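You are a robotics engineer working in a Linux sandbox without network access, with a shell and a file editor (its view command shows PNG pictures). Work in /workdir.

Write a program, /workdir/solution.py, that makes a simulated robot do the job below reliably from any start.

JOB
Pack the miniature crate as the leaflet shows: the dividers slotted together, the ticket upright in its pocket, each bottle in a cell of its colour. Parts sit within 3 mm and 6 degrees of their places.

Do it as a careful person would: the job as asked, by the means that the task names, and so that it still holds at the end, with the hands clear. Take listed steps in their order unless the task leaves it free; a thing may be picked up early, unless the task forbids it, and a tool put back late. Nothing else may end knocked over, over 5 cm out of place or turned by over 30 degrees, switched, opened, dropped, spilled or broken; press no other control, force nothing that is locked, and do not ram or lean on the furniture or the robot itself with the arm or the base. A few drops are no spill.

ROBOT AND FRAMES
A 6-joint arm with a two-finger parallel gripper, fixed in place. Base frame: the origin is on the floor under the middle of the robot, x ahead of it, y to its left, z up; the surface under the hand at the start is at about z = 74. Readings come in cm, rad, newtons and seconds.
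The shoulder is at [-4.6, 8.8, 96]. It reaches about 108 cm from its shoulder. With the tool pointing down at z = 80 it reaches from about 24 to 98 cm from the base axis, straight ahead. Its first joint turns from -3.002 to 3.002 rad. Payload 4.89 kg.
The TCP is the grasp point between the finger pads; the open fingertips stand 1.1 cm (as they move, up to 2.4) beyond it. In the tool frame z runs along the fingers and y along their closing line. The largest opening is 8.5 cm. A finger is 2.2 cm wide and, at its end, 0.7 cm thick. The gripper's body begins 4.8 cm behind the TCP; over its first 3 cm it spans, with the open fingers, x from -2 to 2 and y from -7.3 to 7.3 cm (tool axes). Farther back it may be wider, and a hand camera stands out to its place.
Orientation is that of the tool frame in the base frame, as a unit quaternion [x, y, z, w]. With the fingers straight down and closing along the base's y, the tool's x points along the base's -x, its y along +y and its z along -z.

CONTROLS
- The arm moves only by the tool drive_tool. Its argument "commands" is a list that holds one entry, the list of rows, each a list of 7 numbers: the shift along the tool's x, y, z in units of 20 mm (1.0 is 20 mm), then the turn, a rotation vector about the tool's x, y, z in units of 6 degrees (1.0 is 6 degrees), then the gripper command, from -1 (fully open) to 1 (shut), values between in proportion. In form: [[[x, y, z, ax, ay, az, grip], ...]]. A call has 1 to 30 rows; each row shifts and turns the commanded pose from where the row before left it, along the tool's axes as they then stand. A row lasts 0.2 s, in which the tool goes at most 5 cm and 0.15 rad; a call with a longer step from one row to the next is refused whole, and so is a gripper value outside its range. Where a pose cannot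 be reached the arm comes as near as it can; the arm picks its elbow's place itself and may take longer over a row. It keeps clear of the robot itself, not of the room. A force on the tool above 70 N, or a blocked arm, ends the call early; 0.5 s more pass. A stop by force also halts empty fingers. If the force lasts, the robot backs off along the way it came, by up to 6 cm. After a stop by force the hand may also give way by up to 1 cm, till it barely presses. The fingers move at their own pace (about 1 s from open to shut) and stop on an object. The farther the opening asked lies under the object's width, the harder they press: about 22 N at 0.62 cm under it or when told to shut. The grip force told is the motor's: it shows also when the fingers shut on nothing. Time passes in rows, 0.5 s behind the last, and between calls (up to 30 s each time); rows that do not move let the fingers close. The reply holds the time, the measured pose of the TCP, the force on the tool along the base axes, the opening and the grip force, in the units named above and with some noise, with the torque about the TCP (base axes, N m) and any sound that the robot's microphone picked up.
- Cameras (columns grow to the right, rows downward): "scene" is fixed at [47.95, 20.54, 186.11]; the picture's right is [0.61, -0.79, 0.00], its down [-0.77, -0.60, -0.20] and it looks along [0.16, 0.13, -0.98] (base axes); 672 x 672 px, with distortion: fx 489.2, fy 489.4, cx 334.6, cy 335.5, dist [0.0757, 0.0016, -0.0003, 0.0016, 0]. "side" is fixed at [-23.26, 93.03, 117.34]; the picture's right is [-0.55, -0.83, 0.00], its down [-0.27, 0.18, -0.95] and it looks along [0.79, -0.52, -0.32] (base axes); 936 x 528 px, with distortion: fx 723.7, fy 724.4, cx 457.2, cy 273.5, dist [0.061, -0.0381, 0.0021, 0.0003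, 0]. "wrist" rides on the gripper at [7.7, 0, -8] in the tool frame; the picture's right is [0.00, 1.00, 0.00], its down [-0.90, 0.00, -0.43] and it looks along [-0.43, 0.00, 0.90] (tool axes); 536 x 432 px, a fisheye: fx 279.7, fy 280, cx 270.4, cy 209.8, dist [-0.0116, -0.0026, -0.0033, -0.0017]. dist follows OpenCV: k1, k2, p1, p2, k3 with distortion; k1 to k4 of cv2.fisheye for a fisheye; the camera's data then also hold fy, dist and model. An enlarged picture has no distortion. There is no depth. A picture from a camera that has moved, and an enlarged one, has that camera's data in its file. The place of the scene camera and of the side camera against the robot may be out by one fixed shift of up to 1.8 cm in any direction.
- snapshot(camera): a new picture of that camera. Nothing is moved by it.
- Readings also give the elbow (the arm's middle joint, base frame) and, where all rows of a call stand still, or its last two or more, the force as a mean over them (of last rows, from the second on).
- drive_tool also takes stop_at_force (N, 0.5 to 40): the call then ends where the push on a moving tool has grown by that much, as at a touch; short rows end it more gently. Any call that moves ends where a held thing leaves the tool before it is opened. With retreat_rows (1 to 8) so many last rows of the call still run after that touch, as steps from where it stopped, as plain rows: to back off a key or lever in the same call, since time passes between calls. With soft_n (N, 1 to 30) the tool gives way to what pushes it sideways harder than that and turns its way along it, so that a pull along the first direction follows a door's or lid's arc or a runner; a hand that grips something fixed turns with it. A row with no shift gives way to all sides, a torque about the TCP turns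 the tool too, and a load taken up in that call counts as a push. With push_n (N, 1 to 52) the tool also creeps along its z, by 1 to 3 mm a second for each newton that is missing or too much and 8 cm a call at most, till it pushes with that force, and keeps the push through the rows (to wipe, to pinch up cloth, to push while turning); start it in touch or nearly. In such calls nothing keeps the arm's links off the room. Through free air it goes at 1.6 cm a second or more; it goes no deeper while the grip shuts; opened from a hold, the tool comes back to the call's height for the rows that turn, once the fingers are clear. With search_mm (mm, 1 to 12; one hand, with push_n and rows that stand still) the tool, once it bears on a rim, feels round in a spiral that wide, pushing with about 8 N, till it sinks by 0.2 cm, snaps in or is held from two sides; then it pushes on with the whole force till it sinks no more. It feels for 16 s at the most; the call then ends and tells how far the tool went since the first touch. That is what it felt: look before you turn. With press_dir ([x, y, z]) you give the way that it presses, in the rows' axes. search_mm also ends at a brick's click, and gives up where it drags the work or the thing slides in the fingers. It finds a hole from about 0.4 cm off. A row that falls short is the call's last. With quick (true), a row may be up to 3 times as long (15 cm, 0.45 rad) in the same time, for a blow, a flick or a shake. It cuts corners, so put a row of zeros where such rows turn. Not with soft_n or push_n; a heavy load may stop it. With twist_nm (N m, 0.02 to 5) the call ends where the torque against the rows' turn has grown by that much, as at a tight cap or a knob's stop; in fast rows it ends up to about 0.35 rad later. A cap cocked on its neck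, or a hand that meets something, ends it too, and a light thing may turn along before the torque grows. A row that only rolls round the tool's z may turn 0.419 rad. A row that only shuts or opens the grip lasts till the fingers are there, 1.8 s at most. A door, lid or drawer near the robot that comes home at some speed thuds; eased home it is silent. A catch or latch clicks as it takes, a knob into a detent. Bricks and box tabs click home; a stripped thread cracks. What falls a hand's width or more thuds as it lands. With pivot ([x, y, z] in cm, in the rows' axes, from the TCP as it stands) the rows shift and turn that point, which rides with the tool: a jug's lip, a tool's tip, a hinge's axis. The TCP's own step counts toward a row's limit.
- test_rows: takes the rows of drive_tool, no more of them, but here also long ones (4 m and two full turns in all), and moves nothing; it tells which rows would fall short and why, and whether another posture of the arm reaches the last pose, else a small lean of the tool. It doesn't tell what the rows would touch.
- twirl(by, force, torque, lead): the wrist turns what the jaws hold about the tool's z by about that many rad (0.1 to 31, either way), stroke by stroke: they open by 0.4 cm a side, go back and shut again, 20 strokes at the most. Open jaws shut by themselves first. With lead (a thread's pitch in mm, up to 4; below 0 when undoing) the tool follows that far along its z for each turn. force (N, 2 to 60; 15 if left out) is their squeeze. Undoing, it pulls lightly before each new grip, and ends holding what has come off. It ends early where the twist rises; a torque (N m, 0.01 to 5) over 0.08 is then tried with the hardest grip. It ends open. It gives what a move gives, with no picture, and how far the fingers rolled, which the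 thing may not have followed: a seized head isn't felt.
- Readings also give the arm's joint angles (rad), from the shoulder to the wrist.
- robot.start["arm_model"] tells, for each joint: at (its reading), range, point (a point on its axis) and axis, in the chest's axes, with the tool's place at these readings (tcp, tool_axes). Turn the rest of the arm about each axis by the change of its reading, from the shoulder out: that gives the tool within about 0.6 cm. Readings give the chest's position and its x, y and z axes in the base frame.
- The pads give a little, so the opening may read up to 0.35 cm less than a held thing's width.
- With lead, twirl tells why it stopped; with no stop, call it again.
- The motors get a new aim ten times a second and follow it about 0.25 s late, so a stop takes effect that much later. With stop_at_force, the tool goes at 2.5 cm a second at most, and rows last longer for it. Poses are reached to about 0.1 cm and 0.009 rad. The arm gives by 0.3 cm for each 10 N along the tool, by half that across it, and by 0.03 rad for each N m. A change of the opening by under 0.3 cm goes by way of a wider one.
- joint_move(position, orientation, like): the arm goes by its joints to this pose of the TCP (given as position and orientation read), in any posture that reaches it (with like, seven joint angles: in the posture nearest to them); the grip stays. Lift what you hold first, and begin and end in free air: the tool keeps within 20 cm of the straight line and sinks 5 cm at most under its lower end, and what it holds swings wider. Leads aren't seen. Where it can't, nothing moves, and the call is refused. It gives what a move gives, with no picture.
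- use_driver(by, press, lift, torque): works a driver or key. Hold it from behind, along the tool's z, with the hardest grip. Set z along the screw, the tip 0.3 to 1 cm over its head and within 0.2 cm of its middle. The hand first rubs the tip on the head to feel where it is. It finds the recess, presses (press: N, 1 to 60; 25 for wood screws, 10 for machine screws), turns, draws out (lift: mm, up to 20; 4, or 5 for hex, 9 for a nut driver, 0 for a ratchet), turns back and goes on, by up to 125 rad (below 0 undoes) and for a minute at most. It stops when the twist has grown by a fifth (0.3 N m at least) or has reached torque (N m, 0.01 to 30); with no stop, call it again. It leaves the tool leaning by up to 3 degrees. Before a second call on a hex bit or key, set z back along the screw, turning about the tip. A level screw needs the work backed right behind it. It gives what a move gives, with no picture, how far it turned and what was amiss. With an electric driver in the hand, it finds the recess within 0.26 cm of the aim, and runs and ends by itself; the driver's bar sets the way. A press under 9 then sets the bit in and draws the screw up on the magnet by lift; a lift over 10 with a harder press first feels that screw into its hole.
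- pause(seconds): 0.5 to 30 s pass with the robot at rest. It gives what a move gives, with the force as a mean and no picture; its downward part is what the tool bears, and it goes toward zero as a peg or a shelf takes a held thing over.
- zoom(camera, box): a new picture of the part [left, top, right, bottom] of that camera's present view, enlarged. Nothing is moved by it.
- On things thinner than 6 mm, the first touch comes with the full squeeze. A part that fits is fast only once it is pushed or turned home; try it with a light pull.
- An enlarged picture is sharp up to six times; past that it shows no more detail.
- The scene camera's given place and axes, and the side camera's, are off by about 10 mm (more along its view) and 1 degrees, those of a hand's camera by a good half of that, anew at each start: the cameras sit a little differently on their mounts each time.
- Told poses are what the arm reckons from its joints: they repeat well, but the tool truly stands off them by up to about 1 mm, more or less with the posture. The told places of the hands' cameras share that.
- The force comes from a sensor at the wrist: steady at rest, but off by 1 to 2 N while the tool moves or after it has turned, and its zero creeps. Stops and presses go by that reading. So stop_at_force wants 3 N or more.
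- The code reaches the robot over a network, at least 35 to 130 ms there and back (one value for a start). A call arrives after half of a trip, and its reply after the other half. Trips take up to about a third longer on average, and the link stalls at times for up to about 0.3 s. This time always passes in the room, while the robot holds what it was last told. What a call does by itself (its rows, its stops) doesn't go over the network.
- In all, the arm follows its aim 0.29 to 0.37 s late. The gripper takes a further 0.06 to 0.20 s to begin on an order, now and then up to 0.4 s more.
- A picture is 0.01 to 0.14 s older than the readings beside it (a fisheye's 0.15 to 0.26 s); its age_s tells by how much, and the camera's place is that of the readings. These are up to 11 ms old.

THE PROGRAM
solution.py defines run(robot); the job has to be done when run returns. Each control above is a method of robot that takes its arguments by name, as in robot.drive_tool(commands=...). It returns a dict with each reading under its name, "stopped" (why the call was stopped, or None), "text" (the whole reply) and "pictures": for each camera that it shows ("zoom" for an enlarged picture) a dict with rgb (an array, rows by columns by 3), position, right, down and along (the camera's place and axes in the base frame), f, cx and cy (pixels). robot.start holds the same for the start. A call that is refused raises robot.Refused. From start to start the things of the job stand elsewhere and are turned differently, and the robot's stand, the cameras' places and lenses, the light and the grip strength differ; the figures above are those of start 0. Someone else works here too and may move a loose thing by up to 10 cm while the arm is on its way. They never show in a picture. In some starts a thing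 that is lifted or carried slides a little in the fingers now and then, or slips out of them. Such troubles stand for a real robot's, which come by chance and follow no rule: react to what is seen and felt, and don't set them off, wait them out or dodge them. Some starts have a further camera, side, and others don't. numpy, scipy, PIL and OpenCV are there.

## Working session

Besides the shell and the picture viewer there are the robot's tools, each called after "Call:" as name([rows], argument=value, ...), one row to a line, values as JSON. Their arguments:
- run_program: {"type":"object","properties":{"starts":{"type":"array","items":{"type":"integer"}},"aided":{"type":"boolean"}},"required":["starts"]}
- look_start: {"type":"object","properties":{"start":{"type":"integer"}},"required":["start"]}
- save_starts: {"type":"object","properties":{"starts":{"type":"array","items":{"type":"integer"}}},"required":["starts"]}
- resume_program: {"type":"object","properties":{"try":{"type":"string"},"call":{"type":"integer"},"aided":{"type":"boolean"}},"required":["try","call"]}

Start 0 reads:
clock: 0.0
position: [30.48, 50.64, 106.21]
orientation: [0.0, 1.0, 0.0, 0.001]
wrist_force: [0.0, 0.0, 0.0]
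wrist_torque: [0.0, 0.0, 0.0]
width: 8.51
finger_force: 0.0
joint angles: [0.88, 0.145, 0.0, 1.621, 1.768, 1.571, 0.88]
elbow: [9.41, 5.2, 138.09]
chest position: [-0.01, -0.01, 96.0]
chest axes: [[1.0, 0.0, 0.0], [0.0, 1.0, 0.0], [0.0, 0.0, 1.0]]
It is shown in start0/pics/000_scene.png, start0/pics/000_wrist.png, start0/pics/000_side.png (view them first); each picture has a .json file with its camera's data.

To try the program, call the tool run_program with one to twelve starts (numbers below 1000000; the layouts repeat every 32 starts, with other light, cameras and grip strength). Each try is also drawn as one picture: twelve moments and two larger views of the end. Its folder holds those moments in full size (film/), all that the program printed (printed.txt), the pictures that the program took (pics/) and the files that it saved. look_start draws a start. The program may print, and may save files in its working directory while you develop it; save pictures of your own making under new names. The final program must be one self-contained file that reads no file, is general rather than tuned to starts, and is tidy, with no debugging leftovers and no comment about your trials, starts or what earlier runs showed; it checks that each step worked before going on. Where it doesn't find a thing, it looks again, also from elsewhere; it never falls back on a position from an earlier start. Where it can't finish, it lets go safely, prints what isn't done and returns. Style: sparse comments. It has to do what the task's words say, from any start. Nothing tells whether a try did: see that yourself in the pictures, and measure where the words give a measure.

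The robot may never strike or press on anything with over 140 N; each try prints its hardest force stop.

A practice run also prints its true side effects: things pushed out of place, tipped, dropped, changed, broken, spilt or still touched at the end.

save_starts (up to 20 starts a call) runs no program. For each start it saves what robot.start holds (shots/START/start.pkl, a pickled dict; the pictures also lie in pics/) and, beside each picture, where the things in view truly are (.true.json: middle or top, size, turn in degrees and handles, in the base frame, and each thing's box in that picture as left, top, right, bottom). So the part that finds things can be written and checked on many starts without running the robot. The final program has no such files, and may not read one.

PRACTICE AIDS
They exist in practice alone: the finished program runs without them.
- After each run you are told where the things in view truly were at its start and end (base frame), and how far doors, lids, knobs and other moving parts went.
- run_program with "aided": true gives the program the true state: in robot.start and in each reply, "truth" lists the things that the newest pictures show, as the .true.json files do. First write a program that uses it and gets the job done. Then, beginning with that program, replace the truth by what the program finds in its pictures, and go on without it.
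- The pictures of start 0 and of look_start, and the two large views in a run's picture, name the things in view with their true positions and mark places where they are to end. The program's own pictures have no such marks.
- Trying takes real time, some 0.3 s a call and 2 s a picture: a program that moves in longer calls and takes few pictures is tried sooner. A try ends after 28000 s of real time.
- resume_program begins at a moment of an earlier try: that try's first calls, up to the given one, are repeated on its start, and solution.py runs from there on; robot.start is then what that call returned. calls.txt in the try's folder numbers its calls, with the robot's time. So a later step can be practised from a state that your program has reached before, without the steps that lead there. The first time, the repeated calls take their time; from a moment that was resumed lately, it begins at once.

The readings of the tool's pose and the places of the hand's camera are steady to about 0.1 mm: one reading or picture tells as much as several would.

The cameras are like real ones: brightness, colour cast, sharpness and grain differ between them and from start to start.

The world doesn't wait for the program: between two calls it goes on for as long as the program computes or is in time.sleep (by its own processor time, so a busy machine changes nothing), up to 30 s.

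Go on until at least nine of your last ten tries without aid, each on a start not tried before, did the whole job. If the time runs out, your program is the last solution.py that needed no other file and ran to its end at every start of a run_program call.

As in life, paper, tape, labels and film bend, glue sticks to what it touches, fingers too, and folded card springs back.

```bash
cd /workdir; ls -laR . | head -50; nproc; free -g; python3 -c "import cv2, scipy, numpy, sys; print(cv2.__version__, scipy.__version__, numpy.__version__, sys.version)"; for f in start0/pics/*.json; do echo $f; cat $f; echo; done
```

```text
.:
total 16
drwxr-xr-x  4 agent agent 4096 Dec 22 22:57 .
drwxr-xr-x 22 root  root  4096 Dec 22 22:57 ..
drwxr-xr-x  2 agent agent 4096 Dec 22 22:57 pics
drwxr-xr-x  3 agent agent 4096 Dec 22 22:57 start0

./pics:
total 8
drwxr-xr-x 2 agent agent 4096 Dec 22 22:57 .
drwxr-xr-x 4 agent agent 4096 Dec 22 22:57 ..

./start0:
total 12
drwxr-xr-x 3 agent agent 4096 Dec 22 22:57 .
drwxr-xr-x 4 agent agent 4096 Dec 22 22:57 ..
drwxr-xr-x 2 agent agent 4096 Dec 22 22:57 pics

./start0/pics:
total 1400
drwxr-xr-x 2 agent agent   4096 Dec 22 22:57 .
drwxr-xr-x 3 agent agent   4096 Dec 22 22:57 ..
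-rw-r--r-- 1 agent agent    274 Jan  1  1970 000_scene.json
-rw-r--r-- 1 agent agent 552017 Jan  1  1970 000_scene.png
-rw-r--r-- 1 agent agent    273 Jan  1  1970 000_side.json
-rw-r--r-- 1 agent agent 531618 Jan  1  1970 000_side.png
-rw-r--r-- 1 agent agent    272 Jan  1  1970 000_wrist.json
-rw-r--r-- 1 agent agent 324708 Jan  1  1970 000_wrist.png
2
               total        used        free      shared  buff/cache   available
Mem:               3           0           3           0           0           3
Swap:              0           0           0
4.12.0 1.16.1 2.3.5 3.13.15 (main, Aug  5 2026, 12:25:43) [GCC 15.3.0]
start0/pics/000_scene.json
{"position": [47.95, 20.54, 186.11], "right": [0.6138, -0.7895, 0.0], "down": [-0.7727, -0.6008, -0.2048], "along": [0.1617, 0.1257, -0.9788], "f": 489.2, "cx": 334.6, "cy": 335.5, "fy": 489.4, "dist": [0.0757, 0.0016, -0.0003, 0.0016, 0], "model": "radial", "age_s": 0.118}
start0/pics/000_side.json
{"position": [-23.26, 93.03, 117.34], "right": [-0.5533, -0.833, 0.0], "down": [-0.266, 0.1767, -0.9476], "along": [0.7894, -0.5243, -0.3193], "f": 723.7, "cx": 457.2, "cy": 273.5, "fy": 724.4, "dist": [0.061, -0.0381, 0.0021, 0.0003, 0], "model": "radial", "age_s": 0.124}
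start0/pics/000_wrist.json
{"position": [22.83, 50.67, 114.18], "right": [0.0001, 1.0, -0.0004], "down": [0.9023, 0.0001, 0.4313], "along": [0.4313, -0.0004, -0.9023], "f": 279.7, "cx": 270.4, "cy": 209.8, "fy": 280.0, "dist": [-0.0116, -0.0026, -0.0033, -0.0017], "model": "fisheye", "age_s": 0.22}
```

View /workdir/start0/pics/000_scene.png

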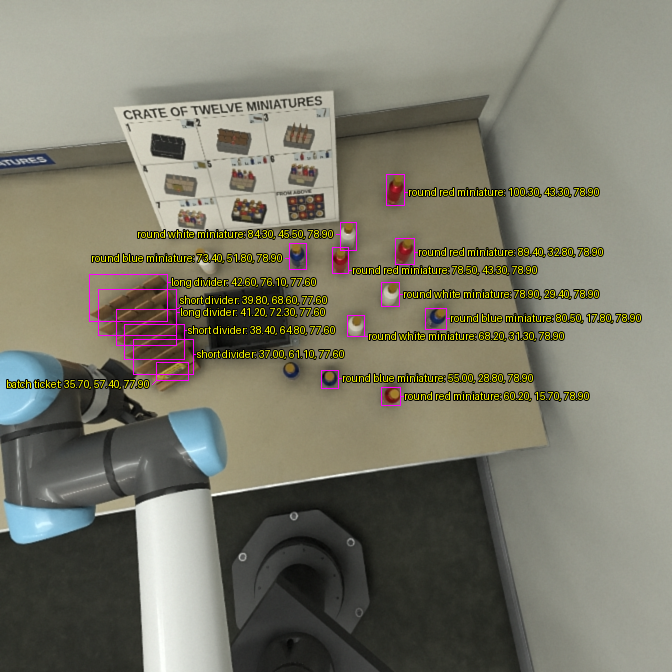

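View /workdir/start0/pics/000_wrist.png

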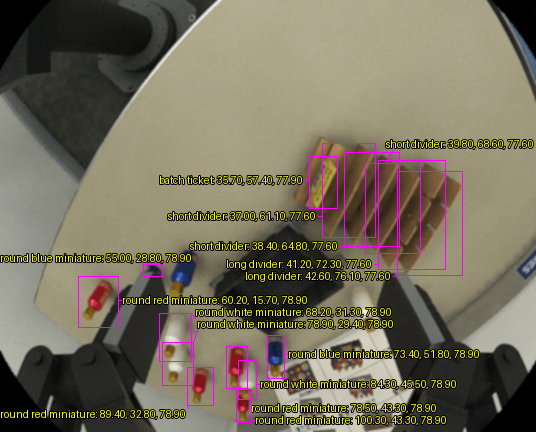

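View /workdir/start0/pics/000_side.png

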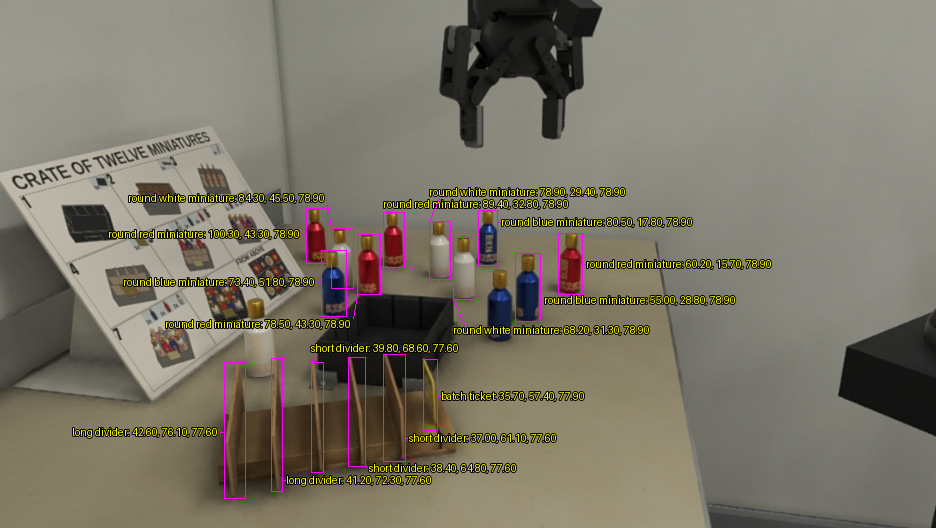

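Call:
save_starts(starts=[0,1,2,3,4,5,6,7,8,9,10,11,12,13,14,15])

```text
shots/0: start.pkl, pics/000_scene.true.json, pics/000_wrist.true.json, pics/000_side.true.json
shots/1: start.pkl, pics/000_scene.true.json, pics/000_wrist.true.json, pics/000_side.true.json
shots/2: start.pkl, pics/000_scene.true.json, pics/000_wrist.true.json, pics/000_side.true.json
shots/3: start.pkl, pics/000_scene.true.json, pics/000_wrist.true.json, pics/000_side.true.json
shots/4: start.pkl, pics/000_scene.true.json, pics/000_wrist.true.json, pics/000_side.true.json
shots/5: start.pkl, pics/000_scene.true.json, pics/000_wrist.true.json, pics/000_side.true.json
shots/6: start.pkl, pics/000_scene.true.json, pics/000_wrist.true.json, pics/000_side.true.json
shots/7: start.pkl, pics/000_scene.true.json, pics/000_wrist.true.json, pics/000_side.true.json
shots/8: start.pkl, pics/000_scene.true.json, pics/000_wrist.true.json, pics/000_side.true.json
shots/9: start.pkl, pics/000_scene.true.json, pics/000_wrist.true.json, pics/000_side.true.json
shots/10: start.pkl, pics/000_scene.true.json, pics/000_wrist.true.json, pics/000_side.true.json
shots/11: start.pkl, pics/000_scene.true.json, pics/000_wrist.true.json, pics/000_side.true.json
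shots/12: start.pkl, pics/000_scene.true.json, pics/000_wrist.true.json, pics/000_side.true.json
shots/13: start.pkl, pics/000_scene.true.json, pics/000_wrist.true.json, pics/000_side.true.json
shots/14: start.pkl, pics/000_scene.true.json, pics/000_wrist.true.json, pics/000_side.true.json
shots/15: start.pkl, pics/000_scene.true.json, pics/000_wrist.true.json, pics/000_side.true.json
```

```bash
cd /workdir; ls -R shots/0; cat shots/0/pics/000_scene.true.json; echo; python3 -c "
import pickle
s=pickle.load(open('shots/0/start.pkl','rb'))
for k,v in s.items():
    if k=='pictures':
        for c,p in v.items(): print(c,{a:(b if a!='rgb' else b.shape) for a,b in p.items()})
    else: print(k,repr(v))
"
```

```text
shots/0:
pics
start.pkl

shots/0/pics:
000_scene.json
000_scene.png
000_scene.true.json
000_side.json
000_side.png
000_side.true.json
000_wrist.json
000_wrist.png
000_wrist.true.json
{"time_s": 0.0, "things": [{"name": "long divider", "centre": [41.2, 72.3, 77.6], "size": [16.8, 0.3, 6.0], "yaw": -21.0, "tilt": 0, "foot_top_z": [74.6, 80.6], "box": [98, 289, 176, 335]}, {"name": "long divider", "centre": [42.6, 76.1, 77.6], "size": [16.8, 0.3, 6.0], "yaw": -21.0, "tilt": 0, "foot_top_z": [74.6, 80.6], "box": [89, 274, 167, 321]}, {"name": "short divider", "centre": [37.0, 61.1, 77.6], "size": [12.7, 0.3, 6.0], "yaw": -21.0, "tilt": 0, "foot_top_z": [74.6, 80.6], "box": [133, 339, 193, 374]}, {"name": "short divider", "centre": [38.4, 64.8, 77.6], "size": [12.7, 0.3, 6.0], "yaw": -21.0, "tilt": 0, "foot_top_z": [74.6, 80.6], "box": [124, 324, 184, 359]}, {"name": "short divider", "centre": [39.8, 68.6, 77.6], "size": [12.7, 0.3, 6.0], "yaw": -21.0, "tilt": 0, "foot_top_z": [74.6, 80.6], "box": [116, 309, 176, 345]}, {"name": "batch ticket", "centre": [35.7, 57.4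, 77.9], "size": [5.6, 0.2, 6.6], "yaw": -21.0, "tilt": 2, "foot_top_z": [74.6, 81.2], "box": [156, 362, 188, 380]}, {"name": "round red miniature", "centre": [89.4, 32.8, 78.9], "size": [3.5, 3.5, 9.8], "yaw": 159.0, "tilt": 0, "foot_top_z": [74.0, 83.8], "box": [395, 238, 414, 264]}, {"name": "round blue miniature", "centre": [73.4, 51.8, 78.9], "size": [3.5, 3.5, 9.8], "yaw": -11.0, "tilt": 0, "foot_top_z": [74.0, 83.8], "box": [289, 243, 306, 269]}, {"name": "round white miniature", "centre": [78.9, 29.4, 78.9], "size": [3.5, 3.5, 9.8], "yaw": -180.0, "tilt": 0, "foot_top_z": [74.0, 83.8], "box": [381, 282, 399, 306]}, {"name": "round red miniature", "centre": [78.5, 43.3, 78.9], "size": [3.5, 3.5, 9.8], "yaw": 129.0, "tilt": 0, "foot_top_z": [74.0, 83.8], "box": [332, 247, 348, 273]}, {"name": "round blue miniature", "centre": [55.0, 28.8, 78.9], "size": [3.5, 3.5, 9.8], "yaw": 65.0, "tilt": 0, "foot_top_z": [74.0, 83.8], "box": [321, 370, 338, 388]}, {"name": "round white miniature", "centre": [84.3, 45.5, 78.9], "size": [3.5, 3.5, 9.8], "yaw": 46.0, "tilt": 0, "foot_top_z": [74.0, 83.8], "box": [340, 222, 356, 250]}, {"name": "round red miniature", "centre": [60.2, 15.7, 78.9], "size": [3.5, 3.5, 9.8], "yaw": -170.0, "tilt": 0, "foot_top_z": [74.0, 83.8], "box": [381, 387, 400, 405]}, {"name": "round blue miniature", "centre": [80.5, 17.8, 78.9], "size": [3.5, 3.5, 9.8], "yaw": -119.0, "tilt": 0, "foot_top_z": [74.0, 83.8], "box": [425, 308, 446, 329]}, {"name": "round white miniature", "centre": [68.2, 31.3, 78.9], "size": [3.5, 3.5, 9.8], "yaw": 4.0, "tilt": 0, "foot_top_z": [74.0, 83.8], "box": [347, 315, 364, 336]}, {"name": "round red miniature", "centre": [100.3, 43.3, 78.9], "size": [3.5, 3.5, 9.8], "yaw": 10.0, "tilt": 0, "foot_top_z": [74.0, 83.8], "box":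 [386, 174, 404, 205]}]}
stopped None
text 'clock: 0.0\nposition: [30.48, 50.64, 106.21]\norientation: [0.0, 1.0, 0.0, 0.001]\nwrist_force: [0.0, 0.0, 0.0]\nwrist_torque: [0.0, 0.0, 0.0]\nwidth: 8.51\nfinger_force: 0.0\njoint angles: [0.88, 0.145, 0.0, 1.621, 1.768, 1.571, 0.88]\nelbow: [9.41, 5.2, 138.09]\nchest position: [-0.01, -0.01, 96.0]\nchest axes: [[1.0, 0.0, 0.0], [0.0, 1.0, 0.0], [0.0, 0.0, 1.0]]'
clock 0.0
position [30.48, 50.64, 106.21]
orientation [0.0, 1.0, 0.0, 0.001]
wrist_force [0.0, 0.0, 0.0]
wrist_torque [0.0, 0.0, 0.0]
width 8.51
finger_force 0.0
joint angles [0.88, 0.145, 0.0, 1.621, 1.768, 1.571, 0.88]
elbow [9.41, 5.2, 138.09]
chest position [-0.01, -0.01, 96.0]
chest axes [[1.0, 0.0, 0.0], [0.0, 1.0, 0.0], [0.0, 0.0, 1.0]]
scene {'position': array([ 47.95,  20.54, 186.11]), 'right': array([ 0.6138, -0.7895,  0.    ]), 'down': array([-0.7727, -0.6008, -0.2048]), 'along': array([ 0.1617,  0.1257, -0.9788]), 'f': 489.2, 'cx': 334.6, 'cy': 335.5, 'fy': 489.4, 'dist': array([ 0.0757,  0.0016, -0.0003,  0.0016,  0.    ]), 'model': 'radial', 'age_s': 0.118, 'rgb': (672, 672, 3)}
wrist {'position': array([ 22.83,  50.67, 114.18]), 'right': array([ 1.e-04,  1.e+00, -4.e-04]), 'down': array([9.023e-01, 1.000e-04, 4.313e-01]), 'along': array([ 4.313e-01, -4.000e-04, -9.023e-01]), 'f': 279.7, 'cx': 270.4, 'cy': 209.8, 'fy': 280.0, 'dist': array([-0.0116, -0.0026, -0.0033, -0.0017]), 'model': 'fisheye', 'age_s': 0.22, 'rgb': (432, 536, 3)}
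side {'position': array([-23.26,  93.03, 117.34]), 'right': array([-0.5533, -0.833 ,  0.    ]), 'down': array([-0.266 ,  0.1767, -0.9476]), 'along': array([ 0.7894, -0.5243, -0.3193]), 'f': 723.7, 'cx': 457.2, 'cy': 273.5, 'fy': 724.4, 'dist': array([ 0.061 , -0.0381,  0.0021,  0.0003,  0.    ]), 'model': 'radial', 'age_s': 0.124, 'rgb': (528, 936, 3)}
arm_model {'at': [0.88034, 0.14539, 0.0, 1.62159, 1.76784, 1.57149, 0.88017], 'range': [[-2.96706, 2.96706], [-1.65806, 1.95477], [0.0, 0.0], [0.03491, 2.86234], [-1.15192, 4.76475], [-2.96706, 2.96706], [-3.05433, 3.05433]], 'point': [[6.0, 0.0, 0.0], [-4.64, 8.79, 0.0], [-4.64, 8.79, 0.0], [9.38, 5.19, 42.05], [33.87, 34.83, 34.41], [24.08, 42.92, 34.41], [30.46, 50.63, 24.41]], 'axis': [[0.0, 0.0, 1.0], [-0.7709, 0.6369, 0.0], [0.0, 0.0, 0.0], [-0.7709, 0.6369, 0.0], [0.7709, -0.6369, 0.0], [-0.6369, -0.7709, -0.0008], [0.001, 0.0002, -1.0]], 'slides': [False, False, False, False, False, False, False], 'tcp': [30.48, 50.64, 10.21], 'tool_axes': [[-1.0, -0.0001, -0.001], [-0.0001, 1.0, 0.0002], [0.001, 0.0002, -1.0]]}
```

```bash
cd /workdir; mkdir -p v; python3 -c "
import cv2,numpy as np
ims=[cv2.imread(f'shots/{i}/pics/000_scene.png') for i in range(16)]
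print([i.shape for i in ims])
ims=[cv2.resize(i,(672,672)) for i in ims]
for k in range(4):
    a=ims[4*k:4*k+4]
    cv2.imwrite(f'v/m{k}.png',np.vstack([np.hstack(a[:2]),np.hstack(a[2:])]))
"
```

```text
[(672, 672, 3), (672, 672, 3), (672, 672, 3), (672, 672, 3), (672, 672, 3), (672, 672, 3), (672, 672, 3), (672, 672, 3), (672, 672, 3), (672, 672, 3), (672, 672, 3), (672, 672, 3), (672, 672, 3), (672, 672, 3), (672, 672, 3), (672, 672, 3)]
```

View /workdir/v/m0.png

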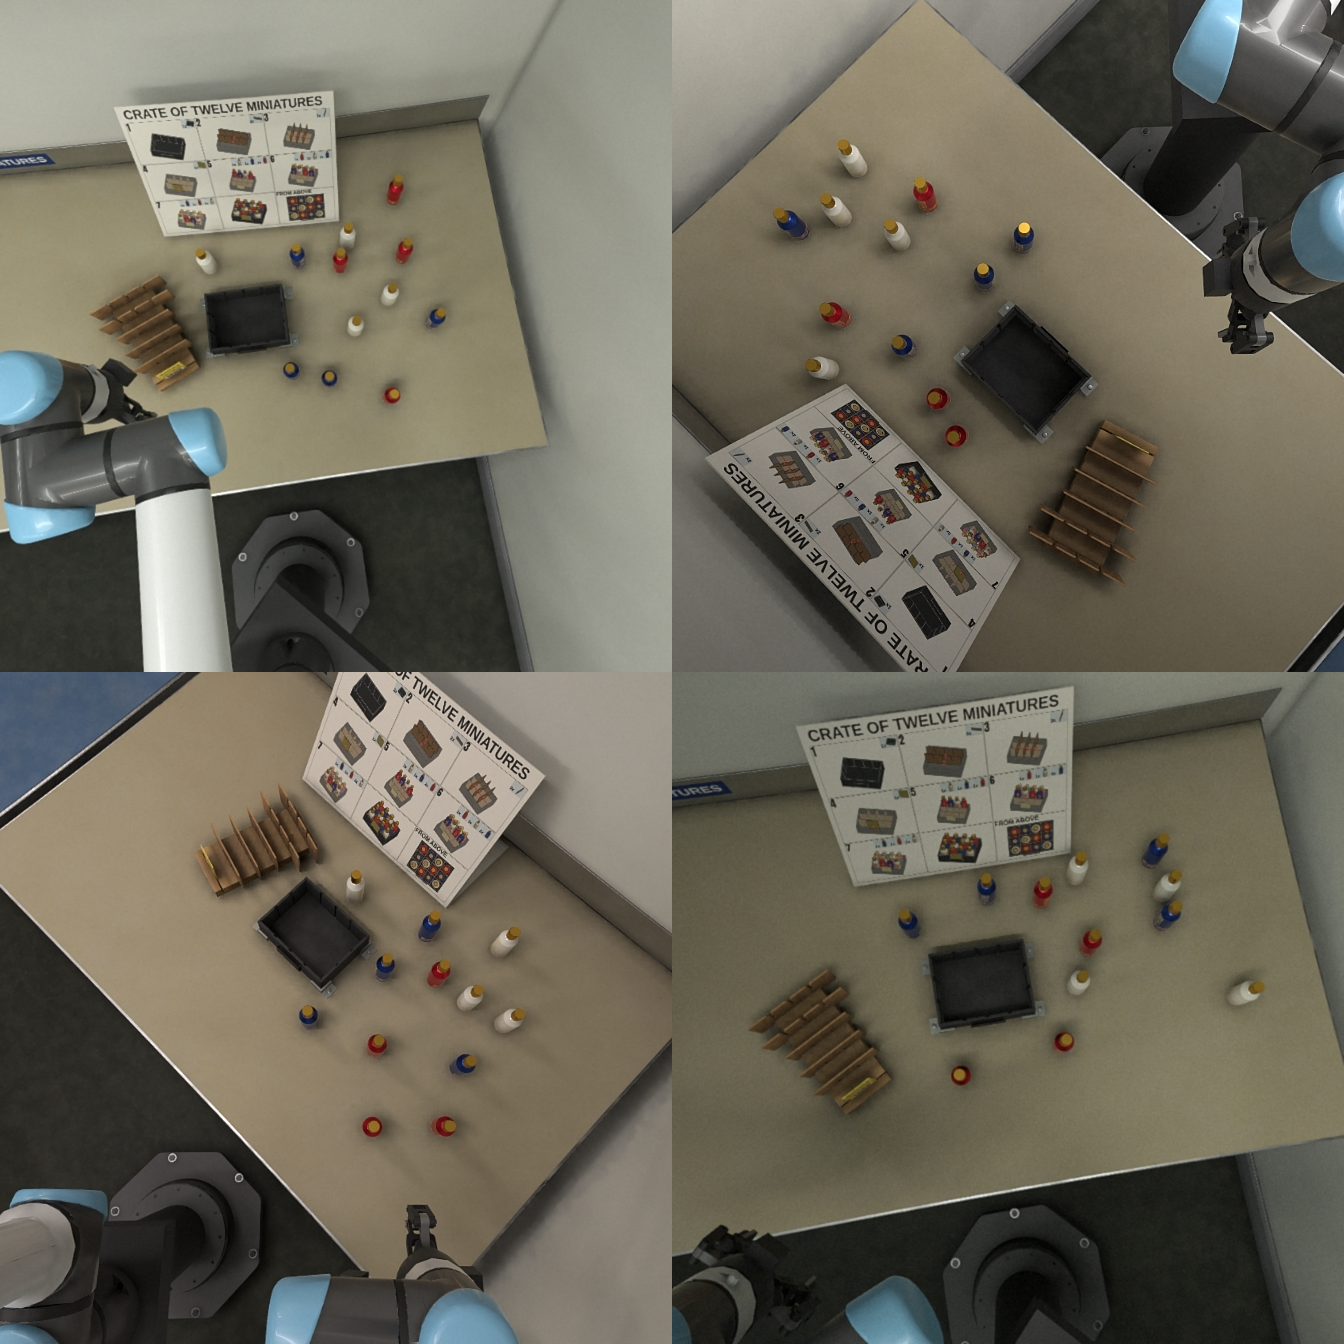

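View /workdir/v/m1.png

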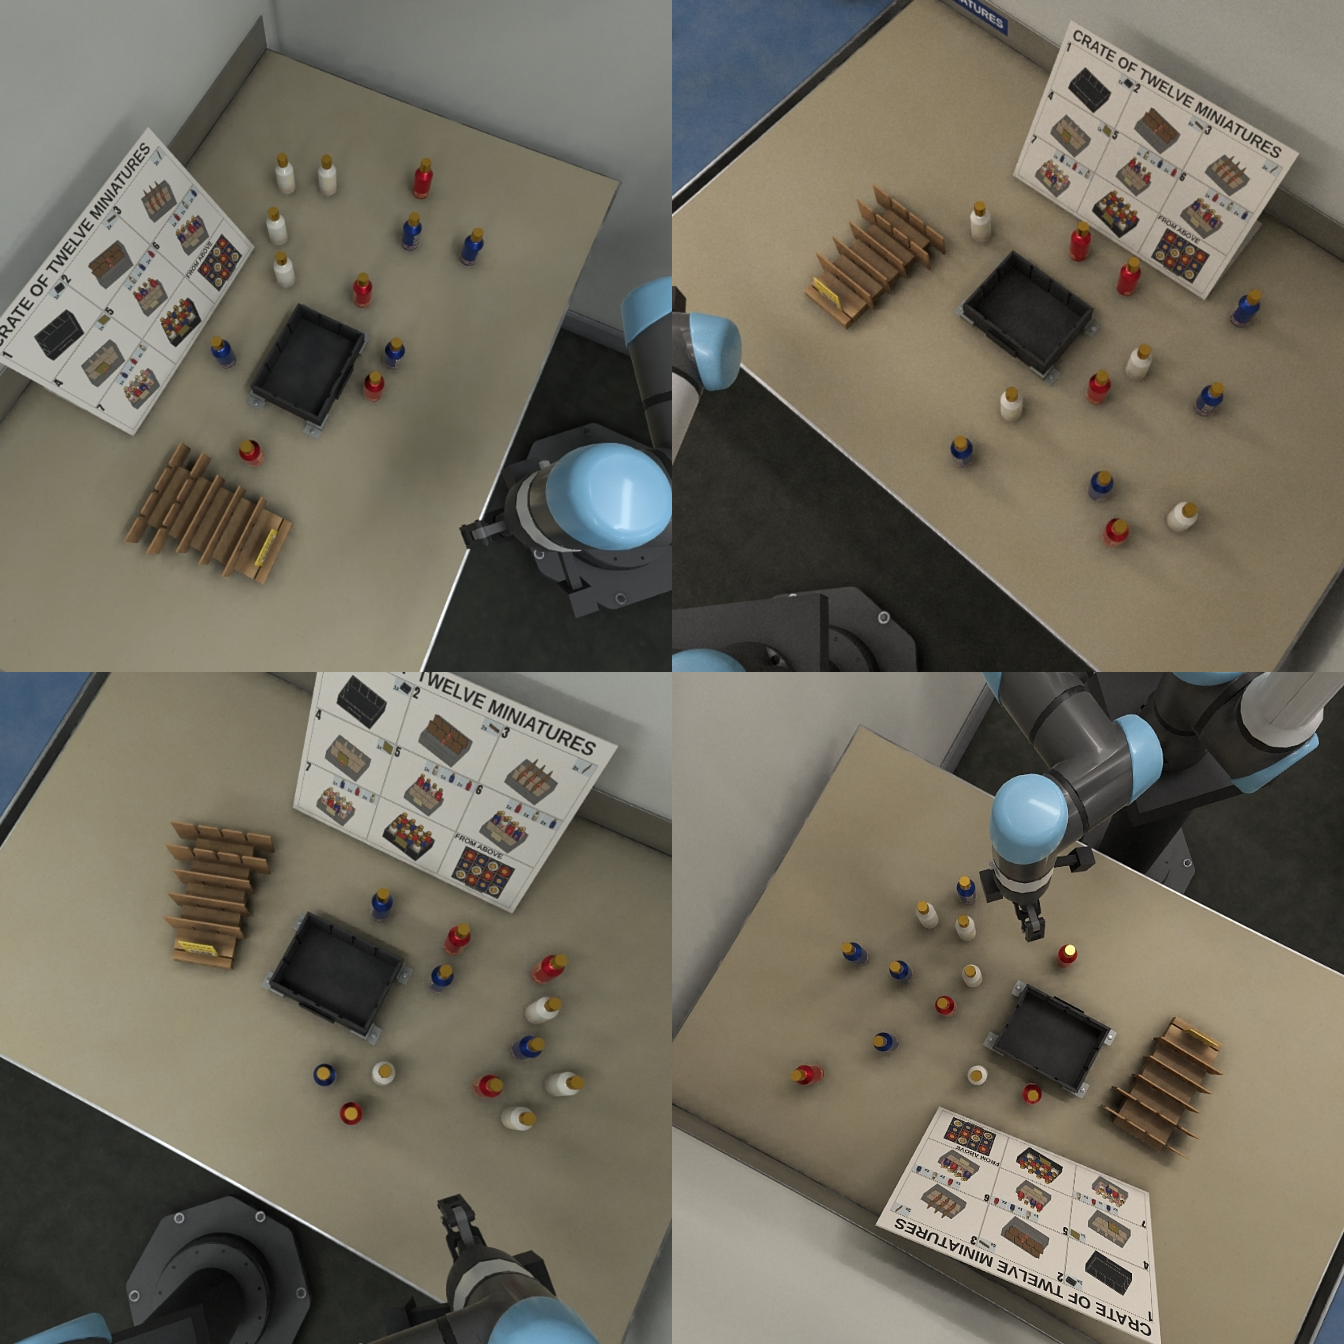

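```bash
cd /workdir; python3 -c "
import json,pickle,numpy as np
for i in range(16):
    s=pickle.load(open(f'shots/{i}/start.pkl','rb'))
    th={}
    for c in ['scene','wrist','side']:
        for t in json.load(open(f'shots/{i}/pics/000_{c}.true.json'))['things']:
            th[(t['name'],tuple(t['centre']))]=t
    print('---',i,s['position'],s['orientation'],s['joint angles'],s['chest position'],[ (c,s['pictures'][c]['rgb'].shape,s['pictures'][c]['position'].tolist(),s['pictures'][c]['f']) for c in s['pictures'] if c!='wrist'], s['pictures']['wrist']['f'],s['pictures']['wrist']['rgb'].shape)
    print('  ',[(t['name'][:5],t['centre'],t['size'],t['yaw'],t['tilt']) for t in th.values() if 'mini' not in t['name']])
    b=[t for t in th.values() if 'mini' in t['name']]
    print('  ',len(b),set((t['name'],tuple(t['size']),tuple(t['foot_top_z'])) for t in b))
"
cat > solution.py <<'E'
import numpy as np
def run(robot):
    r=robot.zoom(camera='scene',box=[110,85,345,240])
    print(r['text']); print({k:(v if k!='rgb' else v.shape) for k,v in r['pictures']['zoom'].items()})
    for b in ([110,110,200,180],[190,110,280,180],[260,105,350,175],[130,160,220,240],[200,150,290,230],[265,150,345,230],[190,270,305,370],[85,265,205,395]):
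        r=robot.zoom(camera='scene',box=b)
    r=robot.zoom(camera='side',box=[0,120,320,410])
    r=robot.zoom(camera='side',box=[300,270,470,410])
    r=robot.zoom(camera='side',box=[200,330,470,510])
    r=robot.zoom(camera='wrist',box=[290,120,470,290])
    print(r['text']); print({k:(v if k!='rgb' else v.shape) for k,v in r['pictures']['zoom'].items()})
E
```

```text
--- 0 [30.48, 50.64, 106.21] [0.0, 1.0, 0.0, 0.001] [0.88, 0.145, 0.0, 1.621, 1.768, 1.571, 0.88] [-0.01, -0.01, 96.0] [('scene', (672, 672, 3), [47.95, 20.54, 186.11], 489.2), ('side', (528, 936, 3), [-23.26, 93.03, 117.34], 723.7)] 279.7 (432, 536, 3)
   [('long ', [41.2, 72.3, 77.6], [16.8, 0.3, 6.0], -21.0, 0), ('long ', [42.6, 76.1, 77.6], [16.8, 0.3, 6.0], -21.0, 0), ('short', [37.0, 61.1, 77.6], [12.7, 0.3, 6.0], -21.0, 0), ('short', [38.4, 64.8, 77.6], [12.7, 0.3, 6.0], -21.0, 0), ('short', [39.8, 68.6, 77.6], [12.7, 0.3, 6.0], -21.0, 0), ('batch', [35.7, 57.4, 77.9], [5.6, 0.2, 6.6], -21.0, 2)]
   10 {('round red miniature', (3.5, 3.5, 9.8), (74.0, 83.8)), ('round white miniature', (3.5, 3.5, 9.8), (74.0, 83.8)), ('round blue miniature', (3.5, 3.5, 9.8), (74.0, 83.8))}
--- 1 [20.53, 49.43, 107.94] [0.0, 1.0, 0.0, 0.0] [1.021, 0.024, 0.0, 1.709, 1.735, 1.571, 1.021] [-0.0, 0.01, 95.99] [('scene', (672, 672, 3), [47.4, 63.07, 181.32], 611.6), ('side', (528, 936, 3), [-25.64, 88.32, 119.68], 723.7)] 279.7 (432, 536, 3)
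   [('long ', [35.0, 82.0, 77.6], [16.8, 0.3, 6.0], -29.0, 0), ('long ', [36.9, 85.5, 77.6], [16.8, 0.3, 6.0], -29.0, 0), ('short', [29.2, 71.5, 77.6], [12.7, 0.3, 6.0], -29.0, 0), ('short', [31.2, 75.0, 77.6], [12.7, 0.3, 6.0], -29.0, 0), ('short', [33.1, 78.5, 77.6], [12.7, 0.3, 6.0], -29.0, 0), ('batch', [27.3, 68.1, 77.9], [5.6, 0.2, 6.6], -29.0, 2)]
   10 {('round red miniature', (3.5, 3.5, 9.8), (74.0, 83.8)), ('round white miniature', (3.5, 3.5, 9.8), (74.0, 83.8)), ('round blue miniature', (3.5, 3.5, 9.8), (74.0, 83.8))}
--- 2 [54.79, 11.68, 102.02] [0.0, 1.0, 0.0, 0.0] [-0.035, 0.026, 0.0, 1.862, 1.888, 1.571, -0.035] [-0.0, 0.02, 95.99] [('scene', (672, 672, 3), [44.53, 27.82, 177.97], 532.1), ('side', (528, 936, 3), [-28.71, 104.05, 109.86], 723.7)] 279.7 (432, 536, 3)
   [('long ', [33.7, 87.7, 77.6], [16.8, 0.3, 6.0], -62.0, 0), ('long ', [37.3, 89.6, 77.6], [16.8, 0.3, 6.0], -62.0, 0), ('short', [23.1, 82.1, 77.6], [12.7, 0.3, 6.0], -62.0, 0), ('short', [26.7, 84.0, 77.6], [12.7, 0.3, 6.0], -62.0, 0), ('short', [30.2, 85.9, 77.6], [12.7, 0.3, 6.0], -62.0, 0), ('batch', [19.7, 80.3, 77.9], [5.6, 0.2, 6.6], -62.0, 2)]
   10 {('round red miniature', (3.5, 3.5, 9.8), (74.0, 83.8)), ('round white miniature', (3.5, 3.5, 9.8), (74.0, 83.8)), ('round blue miniature', (3.5, 3.5, 9.8), (74.0, 83.8))}
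--- 3 [8.44, 48.1, 105.53] [0.0, 1.0, 0.0, 0.0] [1.239, -0.047, 0.0, 1.841, 1.794, 1.571, 1.237] [-0.02, -0.0, 96.01] [('scene', (672, 672, 3), [40.78, 37.58, 182.24], 583.9), ('side', (528, 936, 3), [-31.6, 68.45, 112.04], 723.7)] 279.7 (432, 536, 3)
   [('long ', [31.4, 73.6, 77.6], [16.8, 0.3, 6.0], -16.0, 0), ('long ', [32.5, 77.4, 77.6], [16.8, 0.3, 6.0], -16.0, 0), ('short', [28.1, 62.0, 77.6], [12.7, 0.3, 6.0], -16.0, 0), ('short', [29.2, 65.9, 77.6], [12.7, 0.3, 6.0], -16.0, 0), ('short', [30.3, 69.7, 77.6], [12.7, 0.3, 6.0], -16.0, 0), ('batch', [27.1, 58.3, 77.9], [5.6, 0.2, 6.6], -16.0, 2)]
   10 {('round red miniature', (3.5, 3.5, 9.8), (74.0, 83.8)), ('round white miniature', (3.5, 3.5, 9.8), (74.0, 83.8)), ('round blue miniature', (3.5, 3.5, 9.8), (74.0, 83.8))}
--- 4 [5.67, 49.42, 102.11] [0.0, 1.0, 0.0, 0.0] [1.302, 0.007, 0.0, 1.88, 1.887, 1.571, 1.302] [-0.0, -0.01, 96.01] [('scene', (672, 672, 3), [6.9, 69.89, 176.96], 597.9), ('side', (528, 936, 3), [-38.55, 98.33, 115.77], 723.7)] 279.7 (432, 536, 3)
   [('long ', [24.4, 92.8, 77.6], [16.8, 0.3, 6.0], -44.0, 0), ('long ', [27.2, 95.7, 77.6], [16.8, 0.3, 6.0], -44.0, 0), ('short', [16.1, 84.2, 77.6], [12.7, 0.3, 6.0], -44.0, 0), ('short', [18.9, 87.1, 77.6], [12.7, 0.3, 6.0], -44.0, 0), ('short', [21.6, 90.0, 77.6], [12.7, 0.3, 6.0], -44.0, 0), ('batch', [13.4, 81.3, 77.9], [5.6, 0.2, 6.6], -44.0, 2)]
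   10 {('round red miniature', (3.5, 3.5, 9.8), (74.0, 83.8)), ('round white miniature', (3.5, 3.5, 9.8), (74.0, 83.8)), ('round blue miniature', (3.5, 3.5, 9.8), (74.0, 83.8))}
--- 5 [0.83, 45.22, 101.77] [-0.001, 1.0, 0.0, -0.001] [1.386, -0.087, 0.0, 1.977, 1.89, 1.569, 1.382] [-0.01, 0.01, 96.0] [('scene', (672, 672, 3), [41.89, -1.82, 207.91], 826.1), ('side', (528, 936, 3), [-89.0, 110.56, 159.26], 723.7)] 279.7 (432, 536, 3)
   [('long ', [29.4, 72.3, 77.6], [16.8, 0.3, 6.0], -46.0, 0), ('long ', [32.3, 75.1, 77.6], [16.8, 0.3, 6.0], -46.0, 0), ('short', [20.7, 64.0, 77.6], [12.7, 0.3, 6.0], -46.0, 0), ('short', [23.6, 66.8, 77.6], [12.7, 0.3, 6.0], -46.0, 0), ('short', [26.5, 69.6, 77.6], [12.7, 0.3, 6.0], -46.0, 0), ('batch', [17.9, 61.3, 77.9], [5.6, 0.2, 6.6], -46.0, 2)]
   10 {('round red miniature', (3.5, 3.5, 9.8), (74.0, 83.8)), ('round white miniature', (3.5, 3.5, 9.8), (74.0, 83.8)), ('round blue miniature', (3.5, 3.5, 9.8), (74.0, 83.8))}
--- 6 [53.98, 15.22, 105.59] [-0.001, 1.0, 0.002, 0.0] [0.037, 0.005, 0.0, 1.789, 1.794, 1.567, 0.035] [0.01, -0.01, 96.01] [('scene', (672, 672, 3), [45.76, 32.81, 176.9], 616.7), ('side', (528, 936, 3), [-29.25, 59.95, 120.78], 723.7)] 279.7 (432, 536, 3)
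   [('long ', [38.2, 80.1, 77.6], [16.8, 0.3, 6.0], -27.0, 0), ('long ', [40.0, 83.7, 77.6], [16.8, 0.3, 6.0], -27.0, 0), ('short', [32.8, 69.4, 77.6], [12.7, 0.3, 6.0], -27.0, 0), ('short', [34.6, 72.9, 77.6], [12.7, 0.3, 6.0], -27.0, 0), ('short', [36.4, 76.5, 77.6], [12.7, 0.3, 6.0], -27.0, 0), ('batch', [31.1, 65.9, 77.9], [5.6, 0.2, 6.6], -27.0, 2)]
   10 {('round red miniature', (3.5, 3.5, 9.8), (74.0, 83.8)), ('round white miniature', (3.5, 3.5, 9.8), (74.0, 83.8)), ('round blue miniature', (3.5, 3.5, 9.8), (74.0, 83.8))}
--- 7 [44.63, 27.65, 100.51] [-0.001, 1.0, 0.0, 0.0] [0.335, -0.028, 0.0, 1.957, 1.93, 1.571, 0.333] [-0.0, -0.0, 95.99] [('scene', (672, 672, 3), [54.63, 50.02, 182.89], 561.4), ('side', (528, 936, 3), [-66.24, 80.35, 133.1], 723.7)] 279.7 (432, 536, 3)
   [('long ', [30.2, 66.6, 77.6], [16.8, 0.3, 6.0], -48.0, 0), ('long ', [33.2, 69.3, 77.6], [16.8, 0.3, 6.0], -48.0, 0), ('short', [21.2, 58.6, 77.6], [12.7, 0.3, 6.0], -48.0, 0), ('short', [24.2, 61.3, 77.6], [12.7, 0.3, 6.0], -48.0, 0), ('short', [27.2, 64.0, 77.6], [12.7, 0.3, 6.0], -48.0, 0), ('batch', [18.3, 56.1, 77.9], [5.6, 0.2, 6.6], -48.0, 2)]
   10 {('round red miniature', (3.5, 3.5, 9.8), (74.0, 83.8)), ('round white miniature', (3.5, 3.5, 9.8), (74.0, 83.8)), ('round blue miniature', (3.5, 3.5, 9.8), (74.0, 83.8))}
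--- 8 [54.28, 27.56, 99.64] [0.0, 1.0, 0.0, 0.001] [0.276, 0.173, 0.0, 1.765, 1.937, 1.571, 0.276] [-0.0, -0.0, 96.01] [('scene', (672, 672, 3), [29.07, 37.1, 178.74], 678.0), ('side', (528, 936, 3), [-41.44, 74.19, 106.36], 723.7)] 279.7 (432, 536, 3)
   [('long ', [28.5, 83.2, 77.6], [16.8, 0.3, 6.0], -21.0, 0), ('long ', [30.0, 86.9, 77.6], [16.8, 0.3, 6.0], -21.0, 0), ('short', [24.2, 72.0, 77.6], [12.7, 0.3, 6.0], -21.0, 0), ('short', [25.6, 75.7, 77.6], [12.7, 0.3, 6.0], -21.0, 0), ('short', [27.1, 79.5, 77.6], [12.7, 0.3, 6.0], -21.0, 0), ('batch', [22.8, 68.4, 77.9], [5.6, 0.2, 6.6], -21.0, 2)]
   10 {('round red miniature', (3.5, 3.5, 9.8), (74.0, 83.8)), ('round white miniature', (3.5, 3.5, 9.8), (74.0, 83.8)), ('round blue miniature', (3.5, 3.5, 9.8), (74.0, 83.8))}
--- 9 [62.6, 6.53, 100.75] [-0.001, 1.0, 0.0, 0.0] [-0.122, 0.197, 0.0, 1.703, 1.901, 1.571, -0.124] [-0.01, -0.01, 95.99] [('scene', (672, 672, 3), [44.01, 18.12, 180.97], 566.6), ('side', (528, 936, 3), [-61.68, 102.55, 118.09], 723.7)] 279.7 (432, 536, 3)
   [('long ', [27.0, 69.6, 77.6], [16.8, 0.3, 6.0], -25.0, 0), ('long ', [28.7, 73.3, 77.6], [16.8, 0.3, 6.0], -25.0, 0), ('short', [21.9, 58.8, 77.6], [12.7, 0.3, 6.0], -25.0, 0), ('short', [23.6, 62.4, 77.6], [12.7, 0.3, 6.0], -25.0, 0), ('short', [25.3, 66.0, 77.6], [12.7, 0.3, 6.0], -25.0, 0), ('batch', [20.3, 55.3, 77.9], [5.6, 0.2, 6.6], -25.0, 2)]
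   10 {('round red miniature', (3.5, 3.5, 9.8), (74.0, 83.8)), ('round white miniature', (3.5, 3.5, 9.8), (74.0, 83.8)), ('round blue miniature', (3.5, 3.5, 9.8), (74.0, 83.8))}
--- 10 [53.46, 4.62, 107.92] [0.0, 1.0, 0.0, 0.001] [-0.188, -0.07, 0.0, 1.801, 1.733, 1.569, -0.188] [-0.01, -0.01, 96.01] [('scene', (672, 672, 3), [41.38, 31.45, 180.53], 626.9), ('side', (528, 936, 3), [-32.44, 47.31, 121.55], 723.7)] 279.7 (432, 536, 3)
   [('long ', [38.9, 79.6, 77.6], [16.8, 0.3, 6.0], -40.0, 0), ('long ', [41.5, 82.6, 77.6], [16.8, 0.3, 6.0], -40.0, 0), ('short', [31.1, 70.4, 77.6], [12.7, 0.3, 6.0], -40.0, 0), ('short', [33.7, 73.5, 77.6], [12.7, 0.3, 6.0], -40.0, 0), ('short', [36.3, 76.5, 77.6], [12.7, 0.3, 6.0], -40.0, 0), ('batch', [28.6, 67.5, 77.9], [5.6, 0.2, 6.6], -40.0, 2)]
   10 {('round red miniature', (3.5, 3.5, 9.8), (74.0, 83.8)), ('round white miniature', (3.5, 3.5, 9.8), (74.0, 83.8)), ('round blue miniature', (3.5, 3.5, 9.8), (74.0, 83.8))}
--- 11 [31.3, 40.09, 109.55] [0.0, 1.0, 0.0, 0.0] [0.721, -0.08, 0.0, 1.77, 1.688, 1.571, 0.721] [-0.0, -0.0, 95.99] [('scene', (672, 672, 3), [38.7, 29.95, 180.58], 520.9), ('side', (528, 936, 3), [-23.05, 101.05, 121.84], 696.9)] 279.7 (432, 536, 3)
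   [('long ', [25.5, 75.7, 77.6], [16.8, 0.3, 6.0], -35.0, 0), ('long ', [27.8, 78.9, 77.6], [16.8, 0.3, 6.0], -35.0, 0), ('short', [18.6, 65.8, 77.6], [12.7, 0.3, 6.0], -35.0, 0), ('short', [20.9, 69.1, 77.6], [12.7, 0.3, 6.0], -35.0, 0), ('short', [23.2, 72.4, 77.6], [12.7, 0.3, 6.0], -35.0, 0), ('batch', [16.4, 62.7, 77.9], [5.6, 0.2, 6.6], -35.0, 2)]
   10 {('round red miniature', (3.5, 3.5, 9.8), (74.0, 83.8)), ('round white miniature', (3.5, 3.5, 9.8), (74.0, 83.8)), ('round blue miniature', (3.5, 3.5, 9.8), (74.0, 83.8))}
--- 12 [-0.32, 50.82, 103.99] [0.0, 1.0, 0.001, 0.0] [1.429, 0.037, 0.0, 1.799, 1.838, 1.571, 1.429] [0.01, 0.01, 96.02] [('scene', (672, 672, 3), [30.67, 43.17, 182.65], 552.8), ('side', (528, 936, 3), [-60.16, 98.96, 132.83], 723.7)] 279.7 (432, 536, 3)
   [('long ', [35.9, 83.2, 77.6], [16.8, 0.3, 6.0], -19.0, 0), ('long ', [37.2, 86.9, 77.6], [16.8, 0.3, 6.0], -19.0, 0), ('short', [32.0, 71.8, 77.6], [12.7, 0.3, 6.0], -19.0, 0), ('short', [33.3, 75.6, 77.6], [12.7, 0.3, 6.0], -19.0, 0), ('short', [34.6, 79.4, 77.6], [12.7, 0.3, 6.0], -19.0, 0), ('batch', [30.7, 68.1, 77.9], [5.6, 0.2, 6.6], -19.0, 2)]
   10 {('round red miniature', (3.5, 3.5, 9.8), (74.0, 83.8)), ('round white miniature', (3.5, 3.5, 9.8), (74.0, 83.8)), ('round blue miniature', (3.5, 3.5, 9.8), (74.0, 83.8))}
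--- 13 [54.51, 12.94, 106.11] [0.0, 1.0, 0.0, 0.0] [-0.01, 0.002, 0.0, 1.78, 1.782, 1.571, -0.01] [-0.01, 0.02, 96.0] [('scene', (672, 672, 3), [45.58, 21.8, 182.83], 617.6), ('side', (528, 936, 3), [-32.29, 50.72, 128.11], 723.7)] 279.7 (432, 536, 3)
   [('long ', [43.0, 76.8, 77.6], [16.8, 0.3, 6.0], -55.0, 0), ('long ', [46.3, 79.1, 77.6], [16.8, 0.3, 6.0], -55.0, 0), ('short', [33.1, 70.0, 77.6], [12.7, 0.3, 6.0], -55.0, 0), ('short', [36.4, 72.3, 77.6], [12.7, 0.3, 6.0], -55.0, 0), ('short', [39.7, 74.6, 77.6], [12.7, 0.3, 6.0], -55.0, 0), ('batch', [29.9, 67.8, 77.9], [5.6, 0.2, 6.6], -55.0, 2)]
   10 {('round red miniature', (3.5, 3.5, 9.8), (74.0, 83.8)), ('round white miniature', (3.5, 3.5, 9.8), (74.0, 83.8)), ('round blue miniature', (3.5, 3.5, 9.8), (74.0, 83.8))}
--- 14 [40.26, 27.91, 108.34] [0.0, 1.0, 0.0, 0.0] [0.375, -0.159, 0.0, 1.869, 1.71, 1.571, 0.374] [0.02, 0.02, 95.99] [('scene', (672, 672, 3), [21.32, 53.61, 171.76], 629.7), ('side', (528, 936, 3), [-32.91, 69.15, 105.84], 723.7)] 279.7 (432, 536, 3)
   [('long ', [32.1, 83.6, 77.6], [16.8, 0.3, 6.0], -42.0, 0), ('long ', [34.8, 86.6, 77.6], [16.8, 0.3, 6.0], -42.0, 0), ('short', [24.1, 74.7, 77.6], [12.7, 0.3, 6.0], -42.0, 0), ('short', [26.8, 77.7, 77.6], [12.7, 0.3, 6.0], -42.0, 0), ('short', [29.5, 80.6, 77.6], [12.7, 0.3, 6.0], -42.0, 0), ('batch', [21.5, 71.8, 77.9], [5.6, 0.2, 6.6], -42.0, 2)]
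   10 {('round red miniature', (3.5, 3.5, 9.8), (74.0, 83.8)), ('round white miniature', (3.5, 3.5, 9.8), (74.0, 83.8)), ('round blue miniature', (3.5, 3.5, 9.8), (74.0, 83.8))}
--- 15 [33.56, 39.16, 99.47] [0.0, 1.0, 0.0, 0.0] [0.674, -0.007, 0.0, 1.965, 1.958, 1.571, 0.674] [0.0, 0.0, 96.01] [('scene', (672, 672, 3), [63.45, 58.47, 183.39], 609.5), ('side', (528, 936, 3), [-30.61, 89.75, 128.54], 635.5)] 279.7 (432, 536, 3)
   [('long ', [26.1, 80.7, 77.6], [16.8, 0.3, 6.0], -52.0, 0), ('long ', [29.3, 83.2, 77.6], [16.8, 0.3, 6.0], -52.0, 0), ('short', [16.7, 73.3, 77.6], [12.7, 0.3, 6.0], -52.0, 0), ('short', [19.9, 75.7, 77.6], [12.7, 0.3, 6.0], -52.0, 0), ('short', [23.0, 78.2, 77.6], [12.7, 0.3, 6.0], -52.0, 0), ('batch', [13.7, 70.8, 77.9], [5.6, 0.2, 6.6], -52.0, 2)]
   10 {('round red miniature', (3.5, 3.5, 9.8), (74.0, 83.8)), ('round white miniature', (3.5, 3.5, 9.8), (74.0, 83.8)), ('round blue miniature', (3.5, 3.5, 9.8), (74.0, 83.8))}
```

Call:
run_program(starts=[0], aided=true)

```text
start 0: the program ran to its end; ended at 1 s after 13 calls; force stops 0; side effects: none; picture: runs/002_start0/film.png
truly, at the start (base frame, cm): long divider middle [41.2, 72.3, 77.6], turned -21.0 degrees; long divider middle [42.6, 76.1, 77.6], turned -21.0 degrees; short divider middle [37.0, 61.1, 77.6], turned -21.0 degrees; short divider middle [38.4, 64.8, 77.6], turned -21.0 degrees; short divider middle [39.8, 68.6, 77.6], turned -21.0 degrees; batch ticket middle [35.7, 57.4, 77.9], turned -21.0 degrees; round red miniature middle [89.4, 32.8, 78.9], turned 159.0 degrees; round blue miniature middle [73.4, 51.8, 78.9], turned -11.0 degrees; round white miniature middle [78.9, 29.4, 78.9], turned -180.0 degrees; round red miniature middle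 [78.5, 43.3, 78.9], turned 129.0 degrees; round blue miniature middle [55.0, 28.8, 78.9], turned 65.0 degrees; round white miniature middle [84.3, 45.5, 78.9], turned 46.0 degrees; round red miniature middle [60.2, 15.7, 78.9], turned -170.0 degrees; round blue miniature middle [80.5, 17.8, 78.9], turned -119.0 degrees; round white miniature middle [68.2, 31.3, 78.9], turned 4.0 degrees; round red miniature middle [100.3, 43.3, 78.9], turned 10.0 degrees
truly, at the end (base frame, cm): long divider middle [41.2, 72.3, 77.6], turned -21.0 degrees; long divider middle [42.6, 76.1, 77.6], turned -21.0 degrees; short divider middle [37.0, 61.1, 77.6], turned -21.0 degrees; short divider middle [38.4, 64.8, 77.6], turned -21.0 degrees; short divider middle [39.8, 68.6, 77.6], turned -21.0 degrees; batch ticket middle [35.7, 57.4, 77.9], turned -21.0 degrees; round red miniature middle [89.4, 32.8, 78.9], turned 159.0 degrees; round blue miniature middle [73.4, 51.8, 78.9], turned -11.0 degrees; round white miniature middle [78.9, 29.4, 78.9], turned -180.0 degrees; round red miniature middle [78.5, 43.3, 78.9], turned 129.0 degrees; round blue miniature middle [55.0, 28.8, 78.9], turned 65.0 degrees; round white miniature middle [84.3, 45.5, 78.9], turned 46.0 degrees; round red miniature middle [60.2, 15.7, 78.9], turned -170.0 degrees; round blue miniature middle [80.5, 17.8, 78.9], turned -119.0 degrees; round white miniature middle [68.2, 31.3, 78.9], turned 4.0 degrees; round red miniature middle [100.3, 43.3, 78.9], turned 10.0 degrees
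2.90 times; it has an f, cx and cy of its own
{'position': array([ 47.95,  20.54, 186.11]), 'right': array([ 0.6138, -0.7895,  0.    ]), 'down': array([-0.7727, -0.6008, -0.2048]), 'along': array([ 0.1617,  0.1257, -0.9788]), 'f': 1420.8, 'cx': 641.8, 'cy': 828.7, 'age_s': 0.131, 'rgb': (672, 672, 3)}
2.26 times; it has an f, cx and cy of its own
{'position': array([ 22.83,  50.67, 114.18]), 'right': array([ 1.e-04,  1.e+00, -4.e-04]), 'down': array([9.023e-01, 1.000e-04, 4.313e-01]), 'along': array([ 4.313e-01, -4.000e-04, -9.023e-01]), 'f': 630.8, 'cx': -44.5, 'cy': 283.0, 'age_s': 0.207, 'rgb': (536, 536, 3)}
```

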